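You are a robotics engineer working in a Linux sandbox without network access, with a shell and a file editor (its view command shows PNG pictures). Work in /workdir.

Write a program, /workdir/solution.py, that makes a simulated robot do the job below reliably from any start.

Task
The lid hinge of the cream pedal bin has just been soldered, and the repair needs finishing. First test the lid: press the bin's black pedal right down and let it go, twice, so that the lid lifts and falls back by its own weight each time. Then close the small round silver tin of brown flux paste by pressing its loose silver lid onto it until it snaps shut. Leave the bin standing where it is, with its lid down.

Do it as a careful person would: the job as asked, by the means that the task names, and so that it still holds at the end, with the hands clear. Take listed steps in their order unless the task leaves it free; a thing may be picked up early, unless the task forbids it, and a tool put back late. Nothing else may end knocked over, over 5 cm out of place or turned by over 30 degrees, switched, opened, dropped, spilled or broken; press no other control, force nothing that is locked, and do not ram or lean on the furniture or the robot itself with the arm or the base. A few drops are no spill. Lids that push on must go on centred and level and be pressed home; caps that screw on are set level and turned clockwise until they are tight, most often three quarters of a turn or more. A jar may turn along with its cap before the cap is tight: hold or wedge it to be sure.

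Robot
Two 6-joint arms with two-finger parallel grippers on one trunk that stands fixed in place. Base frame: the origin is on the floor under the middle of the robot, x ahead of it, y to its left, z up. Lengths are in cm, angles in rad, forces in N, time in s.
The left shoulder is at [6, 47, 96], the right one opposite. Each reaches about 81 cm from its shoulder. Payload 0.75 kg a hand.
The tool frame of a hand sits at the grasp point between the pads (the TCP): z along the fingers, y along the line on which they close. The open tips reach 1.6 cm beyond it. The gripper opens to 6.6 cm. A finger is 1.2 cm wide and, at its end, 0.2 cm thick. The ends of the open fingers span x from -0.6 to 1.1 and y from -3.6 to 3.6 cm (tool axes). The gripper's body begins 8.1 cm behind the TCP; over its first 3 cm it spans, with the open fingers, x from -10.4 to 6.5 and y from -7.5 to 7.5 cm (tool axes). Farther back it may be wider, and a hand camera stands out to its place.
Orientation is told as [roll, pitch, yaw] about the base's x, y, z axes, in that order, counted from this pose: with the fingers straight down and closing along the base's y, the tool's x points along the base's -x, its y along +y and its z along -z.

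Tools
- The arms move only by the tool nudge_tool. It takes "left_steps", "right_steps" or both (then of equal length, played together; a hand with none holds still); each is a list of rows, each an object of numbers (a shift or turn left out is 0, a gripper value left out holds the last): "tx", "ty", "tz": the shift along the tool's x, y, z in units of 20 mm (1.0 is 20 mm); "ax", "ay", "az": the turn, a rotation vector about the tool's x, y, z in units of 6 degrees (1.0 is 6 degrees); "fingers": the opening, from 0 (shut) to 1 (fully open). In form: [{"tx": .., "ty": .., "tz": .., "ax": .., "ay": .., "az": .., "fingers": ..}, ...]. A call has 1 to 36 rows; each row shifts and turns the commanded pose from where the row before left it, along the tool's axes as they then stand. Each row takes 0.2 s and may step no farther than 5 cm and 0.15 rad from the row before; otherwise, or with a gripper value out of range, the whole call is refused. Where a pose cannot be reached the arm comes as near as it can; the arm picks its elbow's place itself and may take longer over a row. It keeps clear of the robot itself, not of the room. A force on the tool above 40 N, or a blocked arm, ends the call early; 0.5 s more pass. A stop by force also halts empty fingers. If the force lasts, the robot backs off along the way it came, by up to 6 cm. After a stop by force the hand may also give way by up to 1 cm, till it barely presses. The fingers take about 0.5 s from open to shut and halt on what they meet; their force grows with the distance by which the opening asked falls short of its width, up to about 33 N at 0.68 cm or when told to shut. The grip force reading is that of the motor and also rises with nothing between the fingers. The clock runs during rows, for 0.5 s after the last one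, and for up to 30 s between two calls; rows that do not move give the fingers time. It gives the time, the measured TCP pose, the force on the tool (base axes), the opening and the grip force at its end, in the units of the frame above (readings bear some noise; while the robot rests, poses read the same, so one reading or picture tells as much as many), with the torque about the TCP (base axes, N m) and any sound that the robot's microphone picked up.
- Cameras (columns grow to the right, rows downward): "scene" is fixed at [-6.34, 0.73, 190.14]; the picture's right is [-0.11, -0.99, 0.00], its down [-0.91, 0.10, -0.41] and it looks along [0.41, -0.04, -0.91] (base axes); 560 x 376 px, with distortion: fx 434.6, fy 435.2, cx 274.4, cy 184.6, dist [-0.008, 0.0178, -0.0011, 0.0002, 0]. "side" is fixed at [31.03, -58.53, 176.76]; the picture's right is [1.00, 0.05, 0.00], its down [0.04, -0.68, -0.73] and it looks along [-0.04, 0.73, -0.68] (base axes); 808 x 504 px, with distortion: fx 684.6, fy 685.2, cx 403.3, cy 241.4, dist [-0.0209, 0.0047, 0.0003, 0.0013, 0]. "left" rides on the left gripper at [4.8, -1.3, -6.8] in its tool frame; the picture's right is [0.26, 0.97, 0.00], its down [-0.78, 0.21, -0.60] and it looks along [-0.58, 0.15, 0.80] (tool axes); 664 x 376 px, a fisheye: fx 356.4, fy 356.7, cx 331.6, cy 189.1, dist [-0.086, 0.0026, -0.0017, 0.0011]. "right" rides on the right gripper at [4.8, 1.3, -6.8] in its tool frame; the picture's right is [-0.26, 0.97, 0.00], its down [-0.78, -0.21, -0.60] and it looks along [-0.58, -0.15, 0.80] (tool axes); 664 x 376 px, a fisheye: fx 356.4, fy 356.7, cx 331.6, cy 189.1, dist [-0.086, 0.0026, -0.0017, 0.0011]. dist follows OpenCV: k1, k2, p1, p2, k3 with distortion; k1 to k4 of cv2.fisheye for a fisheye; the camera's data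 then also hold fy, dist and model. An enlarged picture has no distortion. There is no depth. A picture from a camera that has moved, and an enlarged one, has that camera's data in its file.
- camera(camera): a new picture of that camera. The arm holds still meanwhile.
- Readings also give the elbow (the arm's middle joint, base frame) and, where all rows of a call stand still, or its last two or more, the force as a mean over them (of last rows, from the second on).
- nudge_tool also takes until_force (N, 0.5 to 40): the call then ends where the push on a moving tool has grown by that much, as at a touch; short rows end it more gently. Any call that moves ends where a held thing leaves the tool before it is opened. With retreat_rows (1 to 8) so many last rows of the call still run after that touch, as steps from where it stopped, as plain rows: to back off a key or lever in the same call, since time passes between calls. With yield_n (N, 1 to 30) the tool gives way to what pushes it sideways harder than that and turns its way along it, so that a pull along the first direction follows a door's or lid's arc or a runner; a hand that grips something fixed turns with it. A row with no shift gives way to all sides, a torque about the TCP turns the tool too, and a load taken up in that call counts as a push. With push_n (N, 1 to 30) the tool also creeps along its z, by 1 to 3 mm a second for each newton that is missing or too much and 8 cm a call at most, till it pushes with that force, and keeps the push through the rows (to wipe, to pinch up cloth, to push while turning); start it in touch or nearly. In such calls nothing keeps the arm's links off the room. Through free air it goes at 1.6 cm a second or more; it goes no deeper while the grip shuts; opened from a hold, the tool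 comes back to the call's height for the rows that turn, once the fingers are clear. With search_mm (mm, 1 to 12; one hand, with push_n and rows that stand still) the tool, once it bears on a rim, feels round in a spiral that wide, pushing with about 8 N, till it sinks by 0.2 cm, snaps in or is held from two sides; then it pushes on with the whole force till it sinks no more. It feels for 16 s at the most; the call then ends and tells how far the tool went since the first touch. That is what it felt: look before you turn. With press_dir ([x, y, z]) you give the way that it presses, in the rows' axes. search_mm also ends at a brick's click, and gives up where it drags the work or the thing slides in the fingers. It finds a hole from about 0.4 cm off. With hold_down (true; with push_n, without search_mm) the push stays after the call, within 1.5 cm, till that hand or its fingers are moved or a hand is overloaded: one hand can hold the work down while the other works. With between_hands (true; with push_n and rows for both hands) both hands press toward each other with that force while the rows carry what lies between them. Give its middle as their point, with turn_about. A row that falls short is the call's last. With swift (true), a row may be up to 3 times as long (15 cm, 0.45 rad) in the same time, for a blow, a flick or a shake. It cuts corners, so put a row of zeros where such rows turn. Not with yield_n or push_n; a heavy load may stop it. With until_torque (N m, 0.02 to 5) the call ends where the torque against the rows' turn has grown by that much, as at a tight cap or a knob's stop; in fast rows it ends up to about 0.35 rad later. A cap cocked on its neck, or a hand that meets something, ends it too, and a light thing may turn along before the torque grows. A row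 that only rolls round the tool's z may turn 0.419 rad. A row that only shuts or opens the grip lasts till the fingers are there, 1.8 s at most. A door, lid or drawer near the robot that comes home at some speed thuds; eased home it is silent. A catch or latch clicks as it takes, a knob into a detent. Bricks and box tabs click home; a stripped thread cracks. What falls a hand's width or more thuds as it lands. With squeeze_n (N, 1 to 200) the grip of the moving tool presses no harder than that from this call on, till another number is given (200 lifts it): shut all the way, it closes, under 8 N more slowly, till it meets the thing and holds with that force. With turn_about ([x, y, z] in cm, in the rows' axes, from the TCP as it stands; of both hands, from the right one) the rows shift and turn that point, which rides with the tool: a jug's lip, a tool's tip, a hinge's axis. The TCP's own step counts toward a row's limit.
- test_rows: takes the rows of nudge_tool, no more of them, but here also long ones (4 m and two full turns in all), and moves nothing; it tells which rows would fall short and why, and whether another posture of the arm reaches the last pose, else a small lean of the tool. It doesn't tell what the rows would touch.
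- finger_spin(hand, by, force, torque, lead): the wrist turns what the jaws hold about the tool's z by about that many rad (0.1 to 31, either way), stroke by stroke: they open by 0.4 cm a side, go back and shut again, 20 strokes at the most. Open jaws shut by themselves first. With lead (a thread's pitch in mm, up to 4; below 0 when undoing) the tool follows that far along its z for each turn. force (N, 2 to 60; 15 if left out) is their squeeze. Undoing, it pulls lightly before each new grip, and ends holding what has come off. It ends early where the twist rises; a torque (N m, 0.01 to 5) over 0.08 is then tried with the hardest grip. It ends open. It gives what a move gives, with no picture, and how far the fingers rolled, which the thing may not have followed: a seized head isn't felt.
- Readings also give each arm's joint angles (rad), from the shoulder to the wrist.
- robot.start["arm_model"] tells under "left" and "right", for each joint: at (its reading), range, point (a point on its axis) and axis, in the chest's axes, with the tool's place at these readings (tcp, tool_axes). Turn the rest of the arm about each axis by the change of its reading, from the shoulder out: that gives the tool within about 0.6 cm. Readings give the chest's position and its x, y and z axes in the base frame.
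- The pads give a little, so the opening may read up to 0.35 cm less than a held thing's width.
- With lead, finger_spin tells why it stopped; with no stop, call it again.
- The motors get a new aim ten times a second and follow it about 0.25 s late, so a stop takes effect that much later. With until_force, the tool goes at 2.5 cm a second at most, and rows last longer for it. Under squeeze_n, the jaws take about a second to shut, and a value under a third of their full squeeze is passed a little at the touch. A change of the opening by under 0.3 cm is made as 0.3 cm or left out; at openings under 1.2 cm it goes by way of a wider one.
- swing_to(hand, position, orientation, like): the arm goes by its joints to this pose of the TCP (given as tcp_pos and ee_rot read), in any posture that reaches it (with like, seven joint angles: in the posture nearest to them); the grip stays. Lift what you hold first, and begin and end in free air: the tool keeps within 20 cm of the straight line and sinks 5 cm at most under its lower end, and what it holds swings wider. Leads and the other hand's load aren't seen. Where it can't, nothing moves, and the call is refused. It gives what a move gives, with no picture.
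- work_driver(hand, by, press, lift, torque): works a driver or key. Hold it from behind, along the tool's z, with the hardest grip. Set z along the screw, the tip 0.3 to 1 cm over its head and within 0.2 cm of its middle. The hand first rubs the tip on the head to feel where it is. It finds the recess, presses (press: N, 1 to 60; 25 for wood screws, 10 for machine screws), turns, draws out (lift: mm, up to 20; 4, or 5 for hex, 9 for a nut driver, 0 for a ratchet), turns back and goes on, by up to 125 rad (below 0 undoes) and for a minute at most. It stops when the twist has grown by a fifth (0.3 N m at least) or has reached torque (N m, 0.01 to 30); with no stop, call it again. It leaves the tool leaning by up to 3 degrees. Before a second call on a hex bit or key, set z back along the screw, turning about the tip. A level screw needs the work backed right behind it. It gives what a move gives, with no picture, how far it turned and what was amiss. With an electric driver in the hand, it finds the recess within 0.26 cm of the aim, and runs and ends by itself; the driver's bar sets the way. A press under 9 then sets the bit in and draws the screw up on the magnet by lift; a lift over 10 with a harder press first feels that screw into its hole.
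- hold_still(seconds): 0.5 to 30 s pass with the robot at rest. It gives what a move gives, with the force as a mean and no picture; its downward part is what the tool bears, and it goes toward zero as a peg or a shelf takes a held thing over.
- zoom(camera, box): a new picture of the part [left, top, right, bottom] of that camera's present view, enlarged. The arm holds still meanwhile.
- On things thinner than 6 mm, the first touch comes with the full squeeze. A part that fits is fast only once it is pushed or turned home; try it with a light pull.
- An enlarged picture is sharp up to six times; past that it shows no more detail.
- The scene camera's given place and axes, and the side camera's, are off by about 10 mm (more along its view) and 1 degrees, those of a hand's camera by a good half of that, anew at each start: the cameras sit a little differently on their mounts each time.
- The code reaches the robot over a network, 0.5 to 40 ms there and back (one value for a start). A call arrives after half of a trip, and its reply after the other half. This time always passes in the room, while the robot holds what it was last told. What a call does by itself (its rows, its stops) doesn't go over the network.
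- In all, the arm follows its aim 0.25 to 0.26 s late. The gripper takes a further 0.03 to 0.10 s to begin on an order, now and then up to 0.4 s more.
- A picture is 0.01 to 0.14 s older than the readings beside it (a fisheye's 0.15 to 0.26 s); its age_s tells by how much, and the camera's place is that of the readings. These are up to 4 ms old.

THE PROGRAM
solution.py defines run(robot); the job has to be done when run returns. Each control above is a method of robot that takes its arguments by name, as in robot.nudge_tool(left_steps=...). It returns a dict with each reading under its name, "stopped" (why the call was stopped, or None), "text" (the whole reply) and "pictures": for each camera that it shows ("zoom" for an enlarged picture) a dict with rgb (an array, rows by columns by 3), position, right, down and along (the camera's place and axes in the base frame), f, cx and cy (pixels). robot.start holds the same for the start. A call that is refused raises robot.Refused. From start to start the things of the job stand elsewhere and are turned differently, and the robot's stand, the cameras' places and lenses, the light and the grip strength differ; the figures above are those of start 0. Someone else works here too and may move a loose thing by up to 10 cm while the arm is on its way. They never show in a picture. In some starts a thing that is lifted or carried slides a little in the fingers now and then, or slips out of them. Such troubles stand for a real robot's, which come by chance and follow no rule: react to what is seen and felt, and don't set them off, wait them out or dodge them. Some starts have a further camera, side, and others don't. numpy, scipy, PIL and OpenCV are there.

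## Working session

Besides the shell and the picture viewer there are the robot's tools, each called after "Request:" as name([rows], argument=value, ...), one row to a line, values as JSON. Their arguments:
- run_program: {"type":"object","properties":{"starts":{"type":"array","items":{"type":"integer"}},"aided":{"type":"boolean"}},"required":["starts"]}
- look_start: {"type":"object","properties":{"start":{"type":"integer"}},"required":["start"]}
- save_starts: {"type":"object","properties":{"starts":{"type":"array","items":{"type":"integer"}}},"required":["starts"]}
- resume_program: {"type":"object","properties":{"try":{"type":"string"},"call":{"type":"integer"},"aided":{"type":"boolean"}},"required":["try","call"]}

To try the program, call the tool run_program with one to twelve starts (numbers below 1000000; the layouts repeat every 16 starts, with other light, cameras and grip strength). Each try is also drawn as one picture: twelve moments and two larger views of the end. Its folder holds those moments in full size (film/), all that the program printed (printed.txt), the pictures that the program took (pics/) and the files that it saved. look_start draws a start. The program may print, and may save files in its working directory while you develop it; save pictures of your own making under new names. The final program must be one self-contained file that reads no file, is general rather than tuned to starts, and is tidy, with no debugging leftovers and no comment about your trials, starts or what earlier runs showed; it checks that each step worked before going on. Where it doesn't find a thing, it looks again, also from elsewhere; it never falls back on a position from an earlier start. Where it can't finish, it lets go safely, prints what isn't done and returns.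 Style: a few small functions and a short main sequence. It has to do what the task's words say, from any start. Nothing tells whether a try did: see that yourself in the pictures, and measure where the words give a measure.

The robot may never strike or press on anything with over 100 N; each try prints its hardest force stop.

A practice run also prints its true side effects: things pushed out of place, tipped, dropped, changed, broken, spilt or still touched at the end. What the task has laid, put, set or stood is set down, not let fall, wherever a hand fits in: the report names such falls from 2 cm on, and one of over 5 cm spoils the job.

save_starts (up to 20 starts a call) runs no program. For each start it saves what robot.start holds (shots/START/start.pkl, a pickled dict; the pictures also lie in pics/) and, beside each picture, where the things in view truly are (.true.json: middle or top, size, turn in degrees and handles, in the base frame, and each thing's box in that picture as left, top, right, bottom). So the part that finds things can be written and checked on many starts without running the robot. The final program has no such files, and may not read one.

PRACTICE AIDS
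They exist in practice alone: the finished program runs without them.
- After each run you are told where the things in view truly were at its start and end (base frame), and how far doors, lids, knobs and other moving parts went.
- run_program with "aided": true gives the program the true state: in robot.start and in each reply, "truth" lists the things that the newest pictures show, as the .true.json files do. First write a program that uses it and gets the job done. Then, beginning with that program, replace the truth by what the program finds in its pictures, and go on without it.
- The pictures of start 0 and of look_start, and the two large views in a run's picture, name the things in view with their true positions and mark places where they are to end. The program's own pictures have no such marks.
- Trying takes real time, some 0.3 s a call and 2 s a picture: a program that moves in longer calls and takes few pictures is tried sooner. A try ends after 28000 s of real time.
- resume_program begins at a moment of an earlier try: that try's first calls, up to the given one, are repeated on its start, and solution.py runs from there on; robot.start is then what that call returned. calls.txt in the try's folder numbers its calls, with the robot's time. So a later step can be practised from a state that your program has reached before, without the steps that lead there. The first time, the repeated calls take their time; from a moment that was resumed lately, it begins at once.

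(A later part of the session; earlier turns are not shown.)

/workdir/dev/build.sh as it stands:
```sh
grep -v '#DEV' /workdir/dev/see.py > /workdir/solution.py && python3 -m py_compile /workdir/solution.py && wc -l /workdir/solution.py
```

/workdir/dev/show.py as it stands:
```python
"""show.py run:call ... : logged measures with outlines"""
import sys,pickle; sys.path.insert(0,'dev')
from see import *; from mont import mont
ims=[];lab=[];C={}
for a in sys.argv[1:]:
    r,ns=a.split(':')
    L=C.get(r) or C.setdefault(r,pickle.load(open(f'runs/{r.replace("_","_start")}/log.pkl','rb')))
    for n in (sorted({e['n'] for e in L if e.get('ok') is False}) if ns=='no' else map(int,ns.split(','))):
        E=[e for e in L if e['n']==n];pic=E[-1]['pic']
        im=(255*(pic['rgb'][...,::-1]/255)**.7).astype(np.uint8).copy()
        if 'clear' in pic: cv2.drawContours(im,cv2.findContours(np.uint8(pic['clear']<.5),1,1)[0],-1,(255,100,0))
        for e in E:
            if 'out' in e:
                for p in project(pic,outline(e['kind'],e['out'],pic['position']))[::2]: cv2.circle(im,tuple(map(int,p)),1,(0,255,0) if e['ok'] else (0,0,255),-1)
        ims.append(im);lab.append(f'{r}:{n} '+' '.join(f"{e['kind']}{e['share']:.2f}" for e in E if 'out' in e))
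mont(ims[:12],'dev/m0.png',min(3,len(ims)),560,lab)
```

```bash
cd /workdir && bash dev/build.sh && for s in 2 6 20 31; do echo "== $s"; grep -E "FAULT|PRINT|SEARCH|APPROACH|PRESSED" runs/012_start$s/notes.txt | cut -c1-210; done
```

```text
656 /workdir/solution.py
== 2
21 SEARCH pedal [43.69 -9.97 94.5 ] [ 2.6 -1.6] ([45.5, -8.1, 94.0], -0.0)
23 SEARCH lid [38.67 21.83 90.8 ] [0. 0.] ([41.0, 23.0, 90.4], 0)
25 SEARCH tin [33. 11.5 91.6] [0. 0.] ([35.4, 12.5, 90.8], 0)
34 APPROACH tin [35.44 12.81 91.42] [0. 0.] ([35.4, 12.5, 90.8], 0)
43 APPROACH lid [40.92 23.29 90.7 ] [0. 0.] ([41.0, 23.0, 90.4], 0)
FAULT away [0.98 0.19 0. ]
PRINT Trouble: the tin is not where it was seen. ([41.0, 22.9, 90.5], 1) ([35.4, 12.5, 90.8], 0)
102 SEARCH lid [38.5 21.83 90.8 ] [0. 0.] ([40.8, 23.0, 90.4], 0)
104 SEARCH tin [33. 11.5 91.6] [0. 0.] ([35.4, 12.5, 90.8], 0)
113 APPROACH tin [35.46 12.81 91.39] [0. 0.] ([35.4, 12.5, 90.8], 0)
122 APPROACH lid [40.72 23.27 90.72] [0. 0.] ([40.8, 23.0, 90.4], 0)
FAULT rim [-0.77 0.64 0. ]
184 PRESSED  [35.28 13.03 91.32] [-0.2 2.1 24.1] ([45.5, -8.1, 94.0], -0.0) ([35.1, 12.5, 91.7], 10) ([35.6, 12.3, 90.8], 0)
196 APPROACH lid [34.42 13.71 91.98] [-8.1 5.9] ([34.6, 13.2, 91.8], 11)
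202 APPROACH lid [34.43 13.69 91.98] [-8.2 6. ] ([34.6, 13.2, 91.8], 11)
PRINT Trouble: the lid is not shut on the tin. ([34.6, 21.1, 90.6], 4) ([34.8, 13.0, 90.8], 0)
251 SEARCH lid [32. 20.33 90.8 ] [0. 0.] ([34.2, 21.4, 90.4], 0)
253 SEARCH tin [32.33 12. 91.6 ] [0. 0.] ([34.8, 13.0, 90.8], 0)
262 APPROACH tin [34.82 13.29 91.4 ] [0. 0.] ([34.8, 13.0, 90.8], 0)
271 APPROACH lid [34.15 21.72 90.66] [0. 0.] ([34.2, 21.4, 90.4], 0)
FAULT lean [0.29 0.96 0. ]
PRINT Trouble: stopped in row 7 (left hand): the held thing left the tool; the commanded pose is now the measured one. ([34.9, 13.0, 91.7], 0) ([34.8, 13.0, 90.8], 0)
294 SEARCH lid [32.5 12.5 90.8] [0. 0.] ([34.9, 13.0, 91.7], 0)
310 SEARCH tin [58.71 38.11 91.6 ] [27.5 2.3] ([34.8, 13.0, 90.8], 0)
PRINT Trouble: the tin is not where it was seen. ([34.9, 13.0, 91.7], 0) ([34.8, 13.0, 90.8], 0)
323 SEARCH lid [32.5 12.5 90.8] [0. 0.] ([34.9, 13.0, 91.7], 0)
339 SEARCH tin [58.57 38.51 91.6 ] [-6.5 -5.1] ([34.8, 13.0, 90.8], 0)
PRINT Trouble: the tin is not where it was seen. ([34.9, 13.0, 91.7], 0) ([34.8, 13.0, 90.8], 0)
345 SEARCH lid [32.5 12.5 90.8] [0. 0.] ([34.9, 13.0, 91.7], 0)
361 SEARCH tin [61.2 36.15 91.6 ] [-9.1 0.1] ([34.8, 13.0, 90.8], 0)
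PRINT Trouble: the tin is not where it was seen. ([34.9, 13.0, 91.7], 0) ([34.8, 13.0, 90.8], 0)
371 SEARCH lid [32.5 12.5 90.8] [0. 0.] ([34.9, 13.0, 91.7], 0)
387 SEARCH tin [60.52 35.78 91.6 ] [-9.1 6.5] ([34.8, 13.0, 90.8], 0)
PRINT Trouble: the tin is not where it was seen. ([34.9, 13.0, 91.7], 0) ([34.8, 13.0, 90.8], 0)
393 SEARCH lid [32.5 12.5 90.8] [0. 0.] ([34.9, 13.0, 91.7], 0)
409 SEARCH tin [59.8 32.92 91.6 ] [ 1.1 12.7] ([34.8, 13.0, 90.8], 0)
PRINT Trouble: the tin is not where it was seen. ([34.9, 13.0, 91.7], 0) ([34.8, 13.0, 90.8], 0)
415 SEARCH lid [32.5 12.5 90.8] [0. 0.] ([34.9, 13.0, 91.7], 0)
431 SEARCH tin [60.59 35.86 91.6 ] [-9.2 4.4] ([34.8, 13.0, 90.8], 0)
PRINT Trouble: the tin is not where it was seen. ([34.9, 13.0, 91.7], 0) ([34.8, 13.0, 90.8], 0)
437 SEARCH lid [32.5 12.5 90.8] [0. 0.] ([34.9, 13.0, 91.7], 0)
453 SEARCH tin [58.6 38.61 91.6 ] [-5.8 -6.6] ([34.8, 13.0, 90.8], 0)
PRINT Trouble: the tin is not where it was seen. ([34.9, 13.0, 91.7], 0) ([34.8, 13.0, 90.8], 0)
459 SEARCH lid [32.5 12.5 90.8] [0. 0.] ([34.9, 13.0, 91.7], 0)
475 SEARCH tin [57.24 26.16 91.6 ] [11.6 -0.3] ([34.8, 13.0, 90.8], 0)
PRINT Trouble: the tin is not where it was seen. ([34.9, 13.0, 91.7], 0) ([34.8, 13.0, 90.8], 0)
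481 SEARCH lid [32.5 12.5 90.8] [0. 0.] ([34.9, 13.0, 91.7], 0)
497 SEARCH tin [61.35 36.12 91.6 ] [-9.7 0.8] ([34.8, 13.0, 90.8], 0)
PRINT Trouble: the tin is not where it was seen. ([34.9, 13.0, 91.7], 0) ([34.8, 13.0, 90.8], 0)
507 SEARCH lid [32.5 12.5 90.8] [0. 0.] ([34.9, 13.0, 91.7], 0)
523 SEARCH tin [61.42 36.03 91.6 ] [-1.7 1.3] ([34.8, 13.0, 90.8], 0)
PRINT Trouble: the tin is not where it was seen. ([34.9, 13.0, 91.7], 0) ([34.8, 13.0, 90.8], 0)
533 SEARCH lid [32.5 12.5 90.8] [0. 0.] ([34.9, 13.0, 91.7], 0)
549 SEARCH tin [57.08 26.13 91.6 ] [12.5 -0.8] ([34.8, 13.0, 90.8], 0)
PRINT Trouble: the tin is not where it was seen. ([34.9, 13.0, 91.7], 0) ([34.8, 13.0, 90.8], 0)
PRINT Not done: the tin is not snapped shut. ([34.9, 13.0, 91.7], 0) ([34.8, 13.0, 90.8], 0)
== 6
5 SEARCH pedal [46.23 3.08 94.5 ] [-1.9 -1.8] ([45.5, 1.9, 94.0], -0.0)
7 SEARCH lid [41.33 31.17 90.8 ] [0. 0.] ([41.0, 33.0, 90.4], 0)
9 SEARCH tin [47.83 21.5 91.6 ] [0. 0.] ([47.7, 23.2, 90.8], 0)
18 APPROACH tin [47.89 23.35 91.33] [0. 0.] ([47.7, 23.2, 90.8], 0)
27 APPROACH lid [41.04 33.16 90.59] [0. 0.] ([41.0, 33.0, 90.4], 0)
FAULT away [0.96 0.26 0. ]
PRINT Trouble: the tin is not where it was seen. ([41.0, 33.1, 90.5], 1) ([47.7, 23.2, 90.8], 0)
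82 SEARCH lid [41.33 31.33 90.8 ] [0. 0.] ([41.0, 33.2, 90.4], 0)
84 SEARCH tin [47.83 21.5 91.6 ] [0. 0.] ([47.7, 23.2, 90.8], 0)
93 APPROACH tin [47.89 23.36 91.35] [0. 0.] ([47.7, 23.2, 90.8], 0)
102 APPROACH lid [41. 33.38 90.61] [0. 0.] ([41.0, 33.2, 90.4], 0)
FAULT rim [ 0.37 -0.93 0. ]
166 PRESSED  [48.7 22.44 91.14] [ 7.8 -2.7 24.8] ([45.5, 1.9, 94.0], -0.0) ([48.6, 22.4, 91.7], 13) ([47.8, 23.1, 90.8], 1)
178 APPROACH lid [47.88 22.99 91.89] [ 9.5 -8.4] ([47.7, 22.8, 91.8], 14)
184 APPROACH lid [47.88 23. 91.92] [ 9.5 -8.6] ([47.7, 22.8, 91.8], 14)
PRINT Trouble: the lid is not shut on the tin. ([47.9, 31.0, 90.7], 6) ([46.7, 23.8, 90.8], 0)
233 SEARCH lid [47.83 29.17 90.8 ] [0. 0.] ([47.6, 31.0, 90.4], 0)
235 SEARCH tin [46.83 22.17 91.6 ] [0. 0.] ([46.7, 23.8, 90.8], 0)
244 APPROACH tin [46.94 23.96 91.32] [0. 0.] ([46.7, 23.8, 90.8], 0)
253 APPROACH lid [47.42 31.22 90.57] [0. 0.] ([47.6, 31.0, 90.4], 0)
FAULT lean [-0.93 0.35 0. ]
318 APPROACH lid [44.14 25.04 91.53] [-21.8 7.2] ([44.1, 24.8, 91.4], 27)
324 APPROACH lid [44.15 25.06 91.52] [-21.8 7.2] ([44.1, 24.8, 91.4], 27)
PRINT Trouble: the lid is not shut on the tin. ([44.3, 32.9, 90.8], 8) ([46.1, 24.1, 90.8], 0)
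373 SEARCH lid [44. 31.17 90.8 ] [0. 0.] ([43.8, 33.0, 90.4], 0)
375 SEARCH tin [46.33 22.5 91.6 ] [0. 0.] ([46.1, 24.1, 90.8], 0)
384 APPROACH tin [46.26 24.29 91.31] [0. 0.] ([46.1, 24.1, 90.8], 0)
393 APPROACH lid [43.84 33.19 90.64] [0. 0.] ([43.8, 33.0, 90.4], 0)
FAULT rim-abort [-0.88 0.47 0. ]
PRINT Trouble: injected. ([45.3, 24.6, 91.8], 13) ([46.1, 24.1, 90.8], 0)
456 SEARCH lid [46. 23.33 90.8 ] [0. 0.] ([45.3, 24.6, 91.8], 13)
472 SEARCH tin [61.21 43.03 91.6 ] [14.8 17.3] ([46.1, 24.1, 90.8], 0)
PRINT Trouble: the tin is not where it was seen. ([45.3, 24.6, 91.8], 13) ([46.1, 24.1, 90.8], 0)
478 SEARCH lid [46. 23.33 90.8 ] [0. 0.] ([45.3, 24.6, 91.8], 13)
490 SEARCH tin [ 48.33 -42.33 91.6 ] [0. 0.] ([46.1, 24.1, 90.8], 0)
PRINT Trouble: the tin is not where it was seen. ([45.3, 24.6, 91.8], 13) ([46.1, 24.1, 90.8], 0)
496 SEARCH lid [46. 23.33 90.8 ] [0. 0.] ([45.3, 24.6, 91.8], 13)
507 SEARCH tin [ 48.67 -42.5 91.6 ] [0. 0.] ([46.1, 24.1, 90.8], 0)
PRINT Trouble: the tin is not where it was seen. ([45.3, 24.6, 91.8], 13) ([46.1, 24.1, 90.8], 0)
513 SEARCH lid [46. 23.33 90.8 ] [0. 0.] ([45.3, 24.6, 91.8], 13)
529 SEARCH tin [54.85 42.24 91.6 ] [7.2 4.5] ([46.1, 24.1, 90.8], 0)
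PRINT Trouble: the tin is not where it was seen. ([45.3, 24.6, 91.8], 13) ([46.1, 24.1, 90.8], 0)
535 SEARCH lid [46. 23.33 90.8 ] [0. 0.] ([45.3, 24.6, 91.8], 13)
546 SEARCH tin [ 48.33 -42.33 91.6 ] [0. 0.] ([46.1, 24.1, 90.8], 0)
PRINT Trouble: the tin is not where it was seen. ([45.3, 24.6, 91.8], 13) ([46.1, 24.1, 90.8], 0)
552 SEARCH lid [46. 23.33 90.8 ] [0. 0.] ([45.3, 24.6, 91.8], 13)
563 SEARCH tin [ 48.67 -42.5 91.6 ] [0. 0.] ([46.1, 24.1, 90.8], 0)
PRINT Trouble: the tin is not where it was seen. ([45.3, 24.6, 91.8], 13) ([46.1, 24.1, 90.8], 0)
569 SEARCH lid [46. 23.33 90.8 ] [0. 0.] ([45.3, 24.6, 91.8], 13)
581 SEARCH tin [ 48.67 -42.5 91.6 ] [0. 0.] ([46.1, 24.1, 90.8], 0)
PRINT Trouble: the tin is not where it was seen. ([45.3, 24.6, 91.8], 13) ([46.1, 24.1, 90.8], 0)
587 SEARCH lid [46. 23.33 90.8 ] [0. 0.] ([45.3, 24.6, 91.8], 13)
603 SEARCH tin [52.76 41.49 91.6 ] [-8.1 8.2] ([46.1, 24.1, 90.8], 0)
PRINT Trouble: the tin is not where it was seen. ([45.3, 24.6, 91.8], 13) ([46.1, 24.1, 90.8], 0)
609 SEARCH lid [46. 23.33 90.8 ] [0. 0.] ([45.3, 24.6, 91.8], 13)
625 SEARCH tin [53.26 40.27 91.6 ] [-8.8 9.7] ([46.1, 24.1, 90.8], 0)
PRINT Trouble: the tin is not where it was seen. ([45.3, 24.6, 91.8], 13) ([46.1, 24.1, 90.8], 0)
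631 SEARCH lid [46. 23.33 90.8 ] [0. 0.] ([45.3, 24.6, 91.8], 13)
643 SEARCH tin [ 48.33 -42.33 91.6 ] [0. 0.] ([46.1, 24.1, 90.8], 0)
PRINT Trouble: the tin is not where it was seen. ([45.3, 24.6, 91.8], 13) ([46.1, 24.1, 90.8], 0)
PRINT Not done: the tin is not snapped shut. ([45.3, 24.6, 91.8], 13) ([46.1, 24.1, 90.8], 0)
== 20
22 SEARCH pedal [43.77 -6.52 94.5 ] [ 3.4 -2.4] ([46.0, -4.8, 94.0], -0.0)
24 SEARCH lid [38. 26.17 90.8 ] [0. 0.] ([41.0, 28.0, 90.4], 0)
26 SEARCH tin [26.5 15.83 91.6 ] [0. 0.] ([29.2, 17.0, 90.8], 0)
35 APPROACH tin [29.18 17.03 91.57] [0. 0.] ([29.2, 17.0, 90.8], 0)
44 APPROACH lid [41. 28.1 90.82] [0. 0.] ([41.0, 28.0, 90.4], 0)
FAULT away [ 0.32 -0.95 0. ]
PRINT Trouble: the tin is not where it was seen. ([41.0, 28.0, 90.5], 2) ([29.2, 17.0, 90.8], 0)
99 SEARCH lid [37.83 26.33 90.8 ] [0. 0.] ([40.7, 28.1, 90.4], 0)
101 SEARCH tin [26.5 15.83 91.6 ] [0. 0.] ([29.2, 17.0, 90.8], 0)
110 APPROACH tin [29.21 17.03 91.53] [0. 0.] ([29.2, 17.0, 90.8], 0)
119 APPROACH lid [40.76 28.22 90.81] [0. 0.] ([40.7, 28.1, 90.4], 0)
FAULT rim [-0.64 0.77 0. ]
179 PRESSED  [29.05 17.28 91.39] [-0.9 1.4 24.6] ([46.0, -4.8, 94.0], -0.0) ([29.0, 17.1, 91.7], 9) ([29.3, 16.8, 90.8], 0)
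191 APPROACH lid [28.5 17.83 92.1 ] [-7. 5.9] ([28.6, 17.6, 91.8], 10)
197 APPROACH lid [28.5 17.81 92.1 ] [-6.6 6.1] ([28.6, 17.6, 91.8], 10)
PRINT Trouble: the lid is not shut on the tin. ([28.7, 25.6, 90.5], 3) ([28.8, 17.5, 90.8], 0)
243 SEARCH lid [25.67 24.5 90.8 ] [0. 0.] ([28.4, 25.8, 90.4], 0)
245 SEARCH tin [26. 16.33 91.6 ] [0. 0.] ([28.8, 17.5, 90.8], 0)
254 APPROACH tin [28.78 17.49 91.55] [0. 0.] ([28.8, 17.5, 90.8], 0)
263 APPROACH lid [28.36 25.83 90.81] [0. 0.] ([28.4, 25.8, 90.4], 0)
FAULT lean [-0.91 0.4 0. ]
324 APPROACH lid [26.55 18.67 91.63] [-20.5 9.6] ([26.8, 18.5, 91.4], 27)
330 APPROACH lid [26.47 18.76 91.55] [-20. 8.9] ([26.8, 18.5, 91.4], 27)
PRINT Trouble: the lid is not shut on the tin. ([26.9, 26.3, 90.9], 12) ([28.6, 17.6, 90.8], 0)
377 SEARCH lid [23.83 25.17 90.8 ] [0. 0.] ([26.6, 26.5, 90.4], 0)
379 SEARCH tin [25.83 16.5 91.6 ] [0. 0.] ([28.6, 17.6, 90.8], 0)
388 APPROACH tin [28.61 17.61 91.54] [0. 0.] ([28.6, 17.6, 90.8], 0)
397 APPROACH lid [26.41 26.48 90.83] [0. 0.] ([26.6, 26.5, 90.4], 0)
FAULT rim-abort [0.16 0.99 0. ]
PRINT Trouble: injected. ([28.5, 19.0, 91.7], 16) ([28.6, 17.6, 90.8], 0)
458 SEARCH lid [25.83 18.17 90.8 ] [0. 0.] ([28.5, 19.0, 91.7], 16)
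474 SEARCH tin [57.33 41.62 91.6 ] [-8.2 3.4] ([28.6, 17.6, 90.8], 0)
PRINT Trouble: the tin is not where it was seen. ([28.5, 19.0, 91.7], 16) ([28.6, 17.6, 90.8], 0)
480 SEARCH lid [25.83 18.17 90.8 ] [0. 0.] ([28.5, 19.0, 91.7], 16)
496 SEARCH tin [65.94 40.2 91.6 ] [16.7 8.8] ([28.6, 17.6, 90.8], 0)
PRINT Trouble: the tin is not where it was seen. ([28.5, 19.0, 91.7], 16) ([28.6, 17.6, 90.8], 0)
506 SEARCH lid [25.83 18.17 90.8 ] [0. 0.] ([28.5, 19.0, 91.7], 16)
522 SEARCH tin [65.59 40.28 91.6 ] [18.9 7.3] ([28.6, 17.6, 90.8], 0)
PRINT Trouble: the tin is not where it was seen. ([28.5, 19.0, 91.7], 16) ([28.6, 17.6, 90.8], 0)
538 SEARCH lid [25.83 18.17 90.8 ] [0. 0.] ([28.5, 19.0, 91.7], 16)
554 SEARCH tin [55.93 44.55 91.6 ] [-4. -3.4] ([28.6, 17.6, 90.8], 0)
PRINT Trouble: the tin is not where it was seen. ([28.5, 19.0, 91.7], 16) ([28.6, 17.6, 90.8], 0)
560 SEARCH lid [25.83 18.17 90.8 ] [0. 0.] ([28.5, 19.0, 91.7], 16)
576 SEARCH tin [66.34 37.6 91.6 ] [ 5.1 -3.9] ([28.6, 17.6, 90.8], 0)
PRINT Trouble: the tin is not where it was seen. ([28.5, 19.0, 91.7], 16) ([28.6, 17.6, 90.8], 0)
586 SEARCH lid [25.83 18.17 90.8 ] [0. 0.] ([28.5, 19.0, 91.7], 16)
602 SEARCH tin [64.97 37.25 91.6 ] [ 8.6 -5.8] ([28.6, 17.6, 90.8], 0)
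PRINT Trouble: the tin is not where it was seen. ([28.5, 19.0, 91.7], 16) ([28.6, 17.6, 90.8], 0)
612 SEARCH lid [25.83 18.17 90.8 ] [0. 0.] ([28.5, 19.0, 91.7], 16)
628 SEARCH tin [57.4 43.72 91.6 ] [24.6 5. ] ([28.6, 17.6, 90.8], 0)
PRINT Trouble: the tin is not where it was seen. ([28.5, 19.0, 91.7], 16) ([28.6, 17.6, 90.8], 0)
644 SEARCH lid [25.83 18.17 90.8 ] [0. 0.] ([28.5, 19.0, 91.7], 16)
660 SEARCH tin [65.43 40.36 91.6 ] [18.5 7.5] ([28.6, 17.6, 90.8], 0)
669 APPROACH tin [63.52 40.82 92.25] [28.2 7.2] ([28.6, 17.6, 90.8], 0)
678 APPROACH lid [28.75 19.31 92.08] [-1.4 15.5] ([28.5, 19.0, 91.7], 16)
FAULT lean-abort [-0.25 0.97 0. ]
PRINT Trouble: the tin is not where it was seen. ([28.9, 18.6, 92.2], 13) ([28.5, 17.8, 90.9], 0)
737 SEARCH lid [25.67 17.33 90.8 ] [0. 0.] ([28.6, 18.3, 91.6], 18)
753 SEARCH tin [65.82 40.23 91.6 ] [17.2 7.8] ([28.0, 16.8, 90.8], 0)
PRINT Trouble: the tin is not where it was seen. ([28.6, 18.3, 91.6], 18) ([28.0, 16.8, 90.8], 0)
763 SEARCH lid [25.67 17.33 90.8 ] [0. 0.] ([28.6, 18.3, 91.6], 18)
779 SEARCH tin [56.01 40.48 91.6 ] [-19.3 4.5] ([28.0, 16.8, 90.8], 0)
PRINT Trouble: the tin is not where it was seen. ([28.6, 18.3, 91.6], 18) ([28.0, 16.8, 90.8], 0)
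PRINT Not done: the tin is not snapped shut. ([28.6, 18.3, 91.6], 18) ([28.0, 16.8, 90.8], 0)
== 31
21 SEARCH pedal [46. 0.9 94.5] [-1.9 1.1] ([45.5, 1.9, 94.0], -0.0)
23 SEARCH lid [40.17 32. 90.8 ] [0. 0.] ([41.0, 33.0, 90.4], 0)
25 SEARCH tin [40.67 16.17 91.6 ] [0. 0.] ([41.6, 17.2, 90.8], 0)
34 APPROACH tin [41.61 16.81 91.6 ] [0. 0.] ([41.6, 17.2, 90.8], 0)
43 APPROACH lid [40.99 32.85 90.9 ] [0. 0.] ([41.0, 33.0, 90.4], 0)
FAULT away [-0.71 -0.71 0. ]
PRINT Trouble: the tin is not where it was seen. ([41.0, 33.0, 90.5], 0) ([41.6, 17.2, 90.8], 0)
99 SEARCH lid [39.83 32. 90.8 ] [0. 0.] ([40.8, 33.0, 90.4], 0)
101 SEARCH tin [40.67 16.17 91.6 ] [0. 0.] ([41.6, 17.2, 90.8], 0)
110 APPROACH tin [41.56 16.82 91.64] [0. 0.] ([41.6, 17.2, 90.8], 0)
119 APPROACH lid [40.79 32.83 90.9 ] [0. 0.] ([40.8, 33.0, 90.4], 0)
FAULT rim [-0.27 0.96 0. ]
181 PRESSED  [41.53 17.43 91.61] [ 1.7 -1.2 24.2] ([45.5, 1.9, 94.0], -0.0) ([41.6, 17.8, 91.8], 6) ([42.0, 16.9, 90.8], 1)
193 APPROACH lid [40.87 18.05 92.13] [-5. 12.7] ([41.0, 18.4, 91.8], 14)
199 APPROACH lid [40.88 18.16 92.22] [-4.9 12.3] ([41.0, 18.4, 91.8], 14)
PRINT Trouble: the lid is not shut on the tin. ([41.0, 26.1, 90.5], 2) ([41.4, 17.6, 90.8], 0)
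248 SEARCH lid [40. 25.5 90.8] [0. 0.] ([40.8, 26.2, 90.4], 0)
250 SEARCH tin [40.67 17.33 91.6 ] [0. 0.] ([41.4, 17.6, 90.8], 0)
259 APPROACH tin [41.29 17.18 91.66] [0. 0.] ([41.4, 17.6, 90.8], 0)
268 APPROACH lid [40.67 25.95 90.89] [0. 0.] ([40.8, 26.2, 90.4], 0)
FAULT lean [-0.78 0.63 0. ]
330 APPROACH lid [39.13 19.02 91.84] [-18.8 15.1] ([39.3, 19.3, 91.4], 27)
336 APPROACH lid [39.16 19.01 91.82] [-18.6 13.5] ([39.3, 19.3, 91.4], 27)
PRINT Trouble: the lid is not shut on the tin. ([39.2, 27.1, 90.5], 3) ([40.9, 18.0, 90.8], 0)
385 SEARCH lid [38.17 26.5 90.8 ] [0. 0.] ([39.0, 27.3, 90.4], 0)
387 SEARCH tin [40.33 17.67 91.6 ] [0. 0.] ([40.9, 18.0, 90.8], 0)
396 APPROACH tin [40.87 17.58 91.66] [0. 0.] ([40.9, 18.0, 90.8], 0)
405 APPROACH lid [38.89 27.1 90.89] [0. 0.] ([39.0, 27.3, 90.4], 0)
FAULT rim-abort [-0.97 0.25 0. ]
PRINT Trouble: injected. ([40.1, 18.4, 91.8], 12) ([40.8, 18.1, 90.8], 0)
477 SEARCH lid [39.5 18.5 90.8] [0. 0.] ([40.1, 18.4, 91.8], 12)
493 SEARCH tin [65.55 54.85 91.6 ] [-5.7 -2.6] ([40.8, 18.1, 90.8], 0)
PRINT Trouble: the tin is not where it was seen. ([40.1, 18.4, 91.8], 12) ([40.8, 18.1, 90.8], 0)
503 SEARCH lid [39.5 18.5 90.8] [0. 0.] ([40.1, 18.4, 91.8], 12)
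519 SEARCH tin [65.56 54.81 91.6 ] [-5.6 -3.1] ([40.8, 18.1, 90.8], 0)
PRINT Trouble: the tin is not where it was seen. ([40.1, 18.4, 91.8], 12) ([40.8, 18.1, 90.8], 0)
529 SEARCH lid [39.5 18.5 90.8] [0. 0.] ([40.1, 18.4, 91.8], 12)
545 SEARCH tin [65.79 54.97 91.6 ] [-5.4 -2.3] ([40.8, 18.1, 90.8], 0)
PRINT Trouble: the tin is not where it was seen. ([40.1, 18.4, 91.8], 12) ([40.8, 18.1, 90.8], 0)
555 SEARCH lid [39.5 18.5 90.8] [0. 0.] ([40.1, 18.4, 91.8], 12)
571 SEARCH tin [65.57 54.79 91.6 ] [-5.6 -2.9] ([40.8, 18.1, 90.8], 0)
PRINT Trouble: the tin is not where it was seen. ([40.1, 18.4, 91.8], 12) ([40.8, 18.1, 90.8], 0)
581 SEARCH lid [39.5 18.5 90.8] [0. 0.] ([40.1, 18.4, 91.8], 12)
597 SEARCH tin [65.55 54.84 91.6 ] [-6.8 -3.3] ([40.8, 18.1, 90.8], 0)
PRINT Trouble: the tin is not where it was seen. ([40.1, 18.4, 91.8], 12) ([40.8, 18.1, 90.8], 0)
607 SEARCH lid [39.5 18.5 90.8] [0. 0.] ([40.1, 18.4, 91.8], 12)
623 SEARCH tin [65.56 54.88 91.6 ] [-6.7 -3.3] ([40.8, 18.1, 90.8], 0)
PRINT Trouble: the tin is not where it was seen. ([40.1, 18.4, 91.8], 12) ([40.8, 18.1, 90.8], 0)
633 SEARCH lid [39.5 18.5 90.8] [0. 0.] ([40.1, 18.4, 91.8], 12)
649 SEARCH tin [65.54 54.87 91.6 ] [-6.6 -3.5] ([40.8, 18.1, 90.8], 0)
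PRINT Trouble: the tin is not where it was seen. ([40.1, 18.4, 91.8], 12) ([40.8, 18.1, 90.8], 0)
659 SEARCH lid [39.5 18.5 90.8] [0. 0.] ([40.1, 18.4, 91.8], 12)
675 SEARCH tin [65.72 54.96 91.6 ] [-5.7 -2.7] ([40.8, 18.1, 90.8], 0)
PRINT Trouble: the tin is not where it was seen. ([40.1, 18.4, 91.8], 12) ([40.8, 18.1, 90.8], 0)
685 SEARCH lid [39.5 18.5 90.8] [0. 0.] ([40.1, 18.4, 91.8], 12)
701 SEARCH tin [65.59 54.86 91.6 ] [-6.3 -2.7] ([40.8, 18.1, 90.8], 0)
PRINT Trouble: the tin is not where it was seen. ([40.1, 18.4, 91.8], 12) ([40.8, 18.1, 90.8], 0)
711 SEARCH lid [39.5 18.5 90.8] [0. 0.] ([40.1, 18.4, 91.8], 12)
727 SEARCH tin [65.71 54.92 91.6 ] [-6.2 -3.3] ([40.8, 18.1, 90.8], 0)
PRINT Trouble: the tin is not where it was seen. ([40.1, 18.4, 91.8], 12) ([40.8, 18.1, 90.8], 0)
PRINT Not done: the tin is not snapped shut. ([40.1, 18.4, 91.8], 12) ([40.8, 18.1, 90.8], 0)
```

Request:
run_program(starts=[100,101,102,103])

```text
start 100: the program ran to its end; ended at 156 s after 167 calls; force stops 0; side effects: none; picture: runs/013_start100/film.png
truly, at the start (base frame, cm): pedal middle [45.5, -3.1, 94.0], turned to -0.0 degrees (shut 0.0, open 6.0); flux tin middle [29.2, 17.0, 90.8], turned -102.0 degrees; flux tin lid middle [41.0, 28.0, 90.4], turned -90.0 degrees; white jig wire middle [59.9, 36.3, 92.0], turned to 12.0 degrees (shut -8.0, open 22.0); yellow polishing cloth middle [60.3, 20.7, 90.2], its own corners [[51.3, 26.6, 90.2], [54.2, 11.5, 90.3], [69.0, 15.3, 90.4], [66.3, 29.9, 90.3]], 97% lying open; potentiometer wiring jig middle [61.5, 40.0, 91.6], turned -81.0 degrees
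truly, at the end (base frame, cm): pedal middle [45.7, -2.8, 94.0], turned to -0.0 degrees (shut 0.0, open 6.0); flux tin middle [29.0, 17.1, 90.8], turned -102.0 degrees; loose guitar neck middle [52.4, 61.5, 91.2], turned -89.0 degrees; flux tin lid middle [29.0, 17.1, 91.6], turned -113.0 degrees; white jig wire middle [59.9, 36.3, 92.0], turned to 12.0 degrees (shut -8.0, open 22.0); potentiometer wiring jig middle [61.5, 40.0, 91.6], turned -81.0 degrees
truly, parts that move: pedal turns from 0 (shut) to 6 (open) degrees: -0 at the start, -0 to 6.5 on the way, -0 at the end; white jig wire turns from -8 (shut) to 22 (open) degrees: 12 at the start, 12 to 12 on the way, 12 at the end; pedal bin lid turns from 0 (shut) to 94 (open) degrees: -0 at the start, -0 to 36 on the way, -0 at the end; red pliers handle turns from 0 (shut) to 32 (open) degrees: -0 at the start, -0 to -0 on the way, -0 at the end
Done: the bin's lid is tested twice and the tin is snapped shut.

start 101: the program ran to its end; ended at 147 s after 160 calls; force stops 0; side effects: none; picture: runs/013_start101/film.png
truly, at the start (base frame, cm): pedal middle [45.5, -8.1, 94.0], turned to -0.0 degrees (shut 0.0, open 6.0); flux tin middle [34.6, 13.7, 90.8], turned 52.0 degrees; flux tin lid middle [41.0, 23.0, 90.4], turned -90.0 degrees; pedal bin middle [60.0, -12.0, 107.3], turned -105.0 degrees; pedal bin lid middle [59.9, -12.0, 126.4], turned to -0.0 degrees (shut 0.0, open 94.0); yellow polishing cloth middle [60.3, 15.7, 90.2], its own corners [[51.3, 21.6, 90.2], [54.3, 6.4, 90.3], [69.0, 10.3, 90.4], [66.3, 24.9, 90.3]], 97% lying open; white jig wire middle [59.9, 31.3, 92.0], turned to 12.0 degrees (shut -8.0, open 22.0); potentiometer wiring jig middle [61.5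, 35.0, 91.6], turned -81.0 degrees; spare machine head middle [68.6, 28.0, 91.7], turned -150.0 degrees; loose guitar neck middle [52.4, 56.5, 91.2], turned -89.0 degrees
truly, at the end (base frame, cm): pedal middle [45.7, -7.9, 94.0], turned to -0.0 degrees (shut 0.0, open 6.0); flux tin middle [34.4, 13.8, 90.8], turned 52.0 degrees; loose guitar neck middle [52.4, 56.5, 91.2], turned -89.0 degrees; white jig wire middle [59.9, 31.3, 92.0], turned to 12.0 degrees (shut -8.0, open 22.0); flux tin lid middle [34.4, 13.8, 91.6], turned -105.0 degrees; potentiometer wiring jig middle [61.5, 35.0, 91.6], turned -81.0 degrees
truly, parts that move: pedal turns from 0 (shut) to 6 (open) degrees: -0 at the start, -0 to 6.5 on the way, -0 at the end; pedal bin lid turns from 0 (shut) to 94 (open) degrees: -0 at the start, -0 to 36.2 on the way, -0 at the end; white jig wire turns from -8 (shut) to 22 (open) degrees: 12 at the start, 12 to 12 on the way, 12 at the end; red pliers handle turns from 0 (shut) to 32 (open) degrees: -0 at the start, -0 to -0 on the way, -0 at the end
Done: the bin's lid is tested twice and the tin is snapped shut.

start 102: the program ran to its end; ended at 181 s after 182 calls; force stops 0; side effects: none; picture: runs/013_start102/film.png
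truly, at the start (base frame, cm): pedal middle [45.5, 1.9, 94.0], turned to -0.0 degrees (shut 0.0, open 6.0); flux tin middle [47.7, 23.2, 90.8], turned 52.0 degrees; flux tin lid middle [41.0, 33.0, 90.4], turned -90.0 degrees; yellow polishing cloth middle [60.3, 25.7, 90.2], its own corners [[51.3, 31.6, 90.2], [54.2, 16.5, 90.3], [69.0, 20.3, 90.4], [66.3, 34.9, 90.3]], 97% lying open; white jig wire middle [59.9, 41.3, 92.0], turned to 12.0 degrees (shut -8.0, open 22.0); pedal bin lid middle [59.9, -2.0, 126.4], turned to -0.0 degrees (shut 0.0, open 94.0); potentiometer wiring jig middle [61.5, 45.0, 91.6], turned -81.0 degrees
truly, at the end (base frame, cm): pedal middle [45.5, 1.9, 94.0], turned to -0.0 degrees (shut 0.0, open 6.0); flux tin middle [47.5, 23.3, 90.8], turned 52.0 degrees; loose guitar neck middle [52.4, 66.5, 91.2], turned -89.0 degrees; flux tin lid middle [47.5, 23.3, 91.6], turned -108.0 degrees; white jig wire middle [59.9, 41.3, 92.0], turned to 12.0 degrees (shut -8.0, open 22.0); potentiometer wiring jig middle [61.5, 45.0, 91.6], turned -81.0 degrees; yellow polishing cloth middle [60.3, 25.7, 90.2], its own corners [[51.3, 31.6, 90.2], [54.2, 16.5, 90.3], [69.0, 20.3, 90.4], [66.3, 34.9, 90.3]], 97% lying open; spare machine head middle [67.9, 53.5, 91.7], turned -70.0 degrees
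truly, parts that move: pedal turns from 0 (shut) to 6 (open) degrees: -0 at the start, -0 to 6.5 on the way, -0 at the end; white jig wire turns from -8 (shut) to 22 (open) degrees: 12 at the start, 12 to 12 on the way, 12 at the end; pedal bin lid turns from 0 (shut) to 94 (open) degrees: -0 at the start, -0 to 42.7 on the way, -0 at the end; kitchen scale tare button slides from 0 (shut) to 2 (open) mm: -0 at the start, -0 to -0 on the way, -0 at the end; red pliers handle turns from 0 (shut) to 32 (open) degrees: -0 at the start, -0 to -0 on the way, -0 at the end
Trouble: the pedal is not where it was seen.
Trouble: the pedal is not where it was seen.
Done: the bin's lid is tested twice and the tin is snapped shut.

start 103: the program ran to its end; ended at 174 s after 186 calls; force stops 0; side effects: none; picture: runs/013_start103/film.png
truly, at the start (base frame, cm): pedal middle [45.5, -3.1, 94.0], turned to -0.0 degrees (shut 0.0, open 6.0); flux tin middle [46.1, 16.8, 90.8], turned 60.0 degrees; flux tin lid middle [41.0, 28.0, 90.4], turned -90.0 degrees; yellow polishing cloth middle [60.3, 20.7, 90.2], its own corners [[51.3, 26.6, 90.2], [54.2, 11.5, 90.3], [69.0, 15.3, 90.4], [66.3, 29.9, 90.3]], 97% lying open; white jig wire middle [59.9, 36.3, 92.0], turned to 12.0 degrees (shut -8.0, open 22.0); pedal bin lid middle [59.9, -7.0, 126.4], turned to -0.0 degrees (shut 0.0, open 94.0); potentiometer wiring jig middle [61.5, 40.0, 91.6], turned -81.0 degrees
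truly, at the end (base frame, cm): pedal middle [45.5, -3.2, 94.0], turned to -0.0 degrees (shut 0.0, open 6.0); flux tin middle [39.5, 14.0, 90.8], turned 57.0 degrees; loose guitar neck middle [52.4, 61.5, 91.2], turned -89.0 degrees; white jig wire middle [59.9, 36.3, 92.0], turned to 12.0 degrees (shut -8.0, open 22.0); potentiometer wiring jig middle [61.5, 40.0, 91.6], turned -81.0 degrees; flux tin lid middle [39.5, 14.0, 91.6], turned -92.0 degrees; spare machine head middle [67.9, 48.5, 91.7], turned -70.0 degrees
truly, parts that move: pedal turns from 0 (shut) to 6 (open) degrees: -0 at the start, -0 to 6.5 on the way, -0 at the end; white jig wire turns from -8 (shut) to 22 (open) degrees: 12 at the start, 12 to 12 on the way, 12 at the end; pedal bin lid turns from 0 (shut) to 94 (open) degrees: -0 at the start, -0 to 27.8 on the way, -0 at the end; red pliers handle turns from 0 (shut) to 32 (open) degrees: -0 at the start, -0 to -0 on the way, -0 at the end
Trouble: the tin is not where it was seen.
Done: the bin's lid is tested twice and the tin is snapped shut.
```

```bash
cd /workdir && grep -E "measure tin OK" runs/012_start2/notes.txt | sed -n '14,22p' | cut -c1-120;  grep -E "measure tin OK" runs/012_start6/notes.txt | tail -10| cut -c1-120; grep -E "measure tin OK" runs/012_start20/notes.txt | tail -13| cut -c1-120; grep -E "measure tin OK" runs/012_start31/notes.txt | tail -2| cut -c1-120
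```

```text
262 measure tin OK 1.0 [34.81 13.26 91.41] [0.2 0.6] ([34.8, 13.0, 90.8], 0)
309 measure tin OK 1.0 [58.71 38.11 90.91] [27.5 2.3] ([34.8, 13.0, 90.8], 0)
313 measure tin OK 0.82 [57.98 37.92 91.04] [44.6 6.8] ([34.8, 13.0, 90.8], 0)
316 measure tin OK 0.71 [70.4 46.37 92.34] [-1. -3.3] ([34.8, 13.0, 90.8], 0)
338 measure tin OK 0.81 [58.57 38.51 92.21] [-6.5 -5.1] ([34.8, 13.0, 90.8], 0)
360 measure tin OK 0.71 [61.2 36.15 90.94] [-9.1 0.1] ([34.8, 13.0, 90.8], 0)
386 measure tin OK 0.79 [60.52 35.78 91.41] [-9.1 6.5] ([34.8, 13.0, 90.8], 0)
390 measure tin OK 0.72 [66.48 27.1 92.15] [-1.8 2.2] ([34.8, 13.0, 90.8], 0)
408 measure tin OK 0.78 [59.8 32.92 91.55] [ 1.1 12.7] ([34.8, 13.0, 90.8], 0)
546 measure tin OK 1.0 [ 48.57 -41.73 90.49] [ -9.6 -28.9] ([46.1, 24.1, 90.8], 0)
549 measure tin OK 0.71 [ 60.58 -39.67 91.73] [8.4 0.7] ([46.1, 24.1, 90.8], 0)
563 measure tin OK 1.0 [ 49.04 -41.96 90.45] [-10.1 -28.7] ([46.1, 24.1, 90.8], 0)
566 measure tin OK 0.72 [ 61.21 -39.7 91.32] [7.7 2.4] ([46.1, 24.1, 90.8], 0)
581 measure tin OK 1.0 [ 48.76 -41.83 90.47] [ -9.8 -28.8] ([46.1, 24.1, 90.8], 0)
602 measure tin OK 0.76 [52.76 41.49 92.46] [-8.1 8.2] ([46.1, 24.1, 90.8], 0)
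606 measure tin OK 0.7 [63.07 53.68 91.04] [6.6 3.4] ([46.1, 24.1, 90.8], 0)
624 measure tin OK 0.76 [53.26 40.27 92.3 ] [-8.8 9.7] ([46.1, 24.1, 90.8], 0)
643 measure tin OK 1.0 [ 48.41 -41.69 90.48] [ -9.3 -29. ] ([46.1, 24.1, 90.8], 0)
646 measure tin OK 0.76 [ 60.82 -39.71 92.94] [17. -1.1] ([46.1, 24.1, 90.8], 0)
575 measure tin OK 0.78 [66.34 37.6 92.09] [ 5.1 -3.9] ([28.6, 17.6, 90.8], 0)
601 measure tin OK 0.81 [64.97 37.25 91.45] [ 8.6 -5.8] ([28.6, 17.6, 90.8], 0)
605 measure tin OK 0.73 [75.65 47.69 91.53] [10.6 0.4] ([28.6, 17.6, 90.8], 0)
627 measure tin OK 1.0 [57.4 43.72 91.97] [24.6 5. ] ([28.6, 17.6, 90.8], 0)
631 measure tin OK 0.79 [57.52 43.69 91.7 ] [42.8 8.6] ([28.6, 17.6, 90.8], 0)
634 measure tin OK 0.98 [57.56 43.65 91.73] [41.4 9.1] ([28.6, 17.6, 90.8], 0)
659 measure tin OK 0.98 [65.43 40.36 92.74] [18.5 7.5] ([28.6, 17.6, 90.8], 0)
663 measure tin OK 0.72 [63.65 40.89 92.44] [20.3 0.9] ([28.6, 17.6, 90.8], 0)
666 measure tin OK 0.78 [63.49 40.84 92.18] [29.8 7. ] ([28.6, 17.6, 90.8], 0)
669 measure tin OK 0.79 [63.52 40.82 92.25] [28.2 7.2] ([28.6, 17.6, 90.8], 0)
752 measure tin OK 0.87 [65.82 40.23 92.54] [17.2 7.8] ([28.0, 16.8, 90.8], 0)
756 measure tin OK 0.72 [75.89 48.05 91.59] [10.7 1.2] ([28.0, 16.8, 90.8], 0)
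778 measure tin OK 0.74 [56.01 40.48 92.42] [-19.3 4.5] ([28.0, 16.8, 90.8], 0)
704 measure tin OK 0.72 [65.4 43.22 90.11] [-0.5 4. ] ([40.8, 18.1, 90.8], 0)
726 measure tin OK 1.0 [65.71 54.92 92.35] [-6.2 -3.3] ([40.8, 18.1, 90.8], 0)
```

```bash
cd /workdir && python3 dev/show.py 012_2:309,338,316 012_6:546,549 012_20:634,659,669 012_31:726; ls runs/013_start102/pics; cat runs/013_start102/calls.txt | head -40 | cut -c1-150
```

```text
000_left.json
000_left.png
000_right.json
000_right.png
000_scene.json
000_scene.png
000_side.json
000_side.png
004_left.json
004_left.png
009_right.json
009_right.png
014_left.json
014_left.png
019_right.json
019_right.png
024_left.json
024_left.png
028_left.json
028_left.png
032_left.json
032_left.png
035_left.json
035_left.png
040_left.json
040_left.png
044_left.json
044_left.png
047_left.json
047_left.png
078_left.json
078_left.png
109_left.json
109_left.png
117_scene.json
117_scene.png
118_zoom.json
118_zoom.png
119_scene.json
119_scene.png
120_zoom.json
120_zoom.png
123_left.json
123_left.png
127_left.json
127_left.png
130_left.json
130_left.png
133_left.json
133_left.png
137_left.json
137_left.png
140_left.json
140_left.png
168_left.json
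168_left.png
174_left.json
174_left.png
196_left.json
196_left.png
200_left.json
200_left.png
203_left.json
203_left.png
1 1.6 s nudge_tool
2 3.9 s nudge_tool
3 5.0 s hold_still
4 5.0 s camera
5 8.5 s nudge_tool
6 11.6 s nudge_tool
7 12.7 s hold_still
8 12.7 s camera
9 15.4 s nudge_tool
10 17.7 s nudge_tool
11 18.7 s hold_still
12 18.8 s camera
13 22.1 s nudge_tool
14 25.1 s nudge_tool
15 26.1 s hold_still
16 26.1 s camera
17 28.6 s nudge_tool
18 31.0 s nudge_tool
19 32.1 s hold_still
20 32.1 s camera
21 34.6 s nudge_tool
22 35.7 s hold_still
23 35.7 s camera
24 39.2 s nudge_tool
25 40.2 s hold_still
26 40.2 s camera
27 42.6 s nudge_tool
28 43.6 s hold_still
29 43.7 s camera
30 47.3 s nudge_tool
31 51.0 s nudge_tool
32 52.0 s hold_still
33 52.0 s camera
34 53.7 s nudge_tool
35 54.7 s hold_still
36 54.8 s camera
37 56.3 s nudge_tool
38 57.4 s hold_still
39 57.4 s camera
40 59.4 s nudge_tool
```

View /workdir/dev/m0.png

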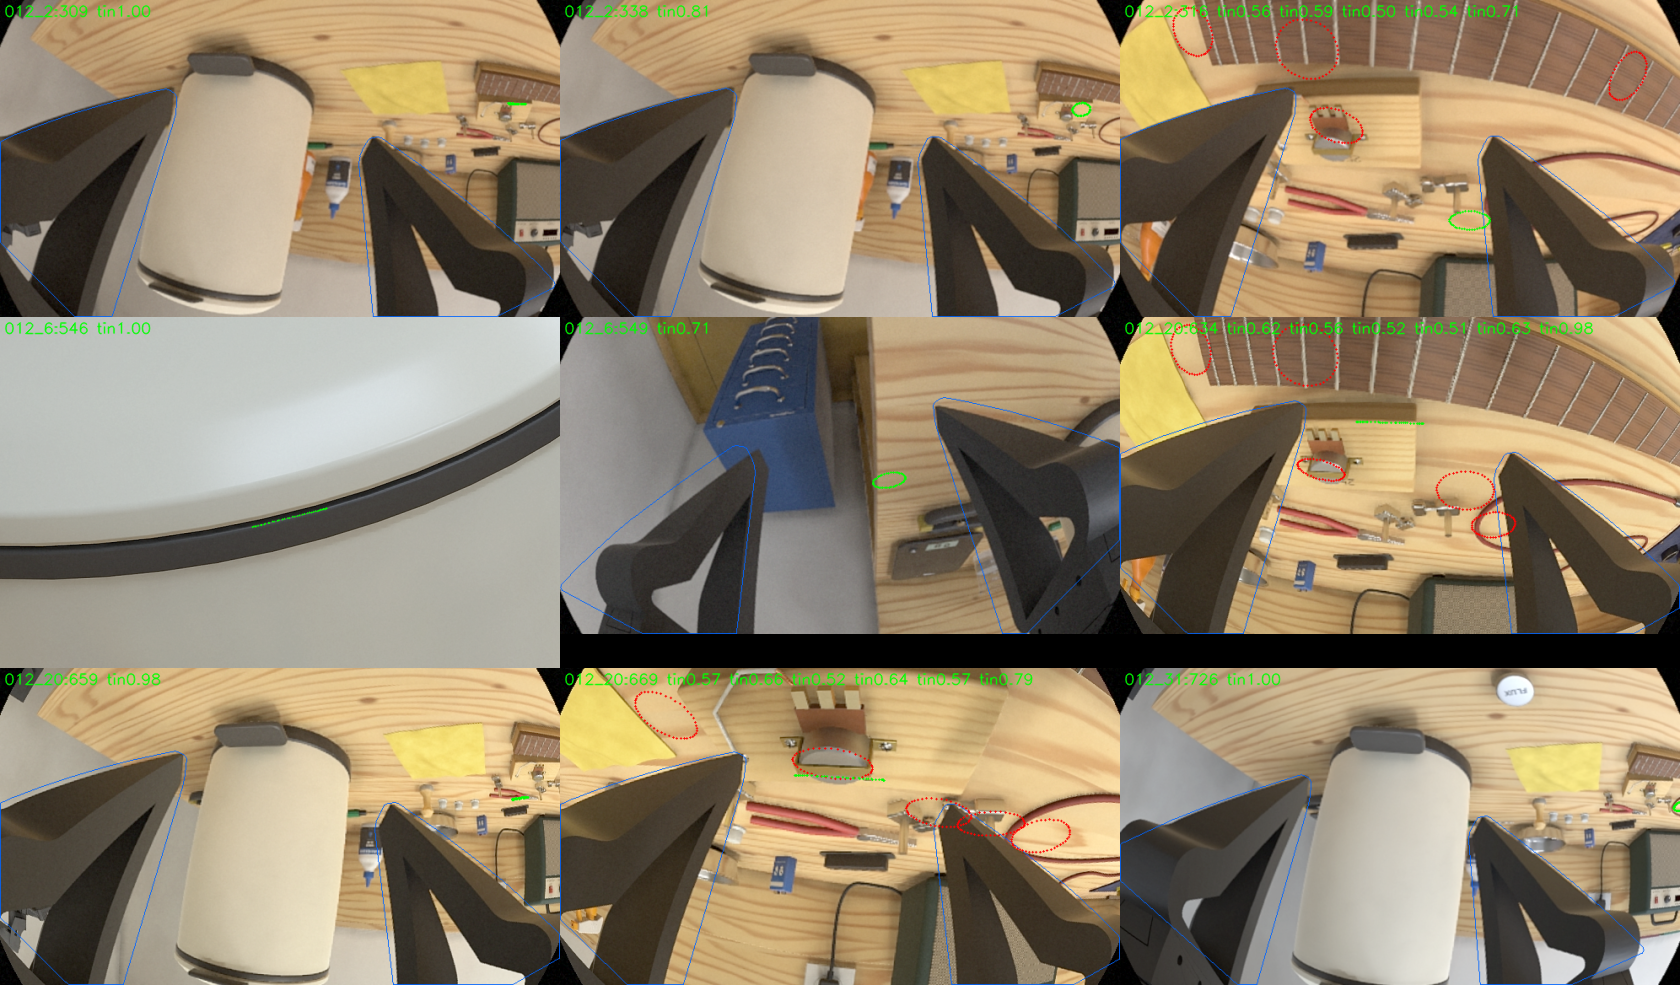

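```bash
cd /workdir && cat runs/013_start102/pics/004_left.json | head -c 700; echo; cat > dev/pics.py <<'EOF'
import sys,json; sys.path.insert(0,'/workdir/dev')
from see import *
def load(p):
    d=json.load(open(p+'.json')); d={k:(np.array(v) if isinstance(v,list) else v) for k,v in d.items()}
    d['rgb']=cv2.imread(p+'.png')[...,::-1].copy(); return d
EOF
cd runs/013_start102/pics && python3 /workdir/dev/mont.py 3 560 004_left.png 009_right.png 014_left.png 019_right.png 024_left.png 028_left.png 032_left.png 035_left.png 040_left.png; cat /workdir/dev/mont.py
```

```text
{"position": [17.98, 16.16, 114.98], "right": [0.3763, 0.915, -0.1451], "down": [0.329, 0.0145, 0.9442], "along": [0.8661, -0.4031, -0.2955], "f": 356.4, "cx": 331.6, "cy": 189.1, "fy": 356.7, "dist": [-0.086, 0.0026, -0.0017, 0.0011], "model": "fisheye", "age_s": 0.222}
import sys,cv2,numpy as np,glob
def mont(ims,out,cols=3,w=500,labels=None):
    rs=[]
    for i,im in enumerate(ims):
        im=cv2.resize(im,(w,int(round(w*im.shape[0]/im.shape[1]))),interpolation=cv2.INTER_AREA)
        if im.ndim==2: im=cv2.cvtColor(im,cv2.COLOR_GRAY2BGR)
        if labels: cv2.putText(im,str(labels[i]),(4,16),0,.5,(0,255,0),1,cv2.LINE_AA)
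        rs.append(im)
    rows=[]
    for i in range(0,len(rs),cols):
        r=rs[i:i+cols];h=max(x.shape[0] for x in r);o=np.zeros((h,w*cols,3),np.uint8)
        for j,x in enumerate(r): o[:x.shape[0],j*w:(j+1)*w]=x
        rows.append(o)
    cv2.imwrite(out,np.vstack(rows))
if __name__=='__main__':
    fs=sys.argv[3:]
    mont([cv2.imread(f) for f in fs],'/workdir/dev/m0.png',int(sys.argv[1]),int(sys.argv[2]),[f.replace('runs/','').replace('/pics','')[-40:] for f in fs])
```

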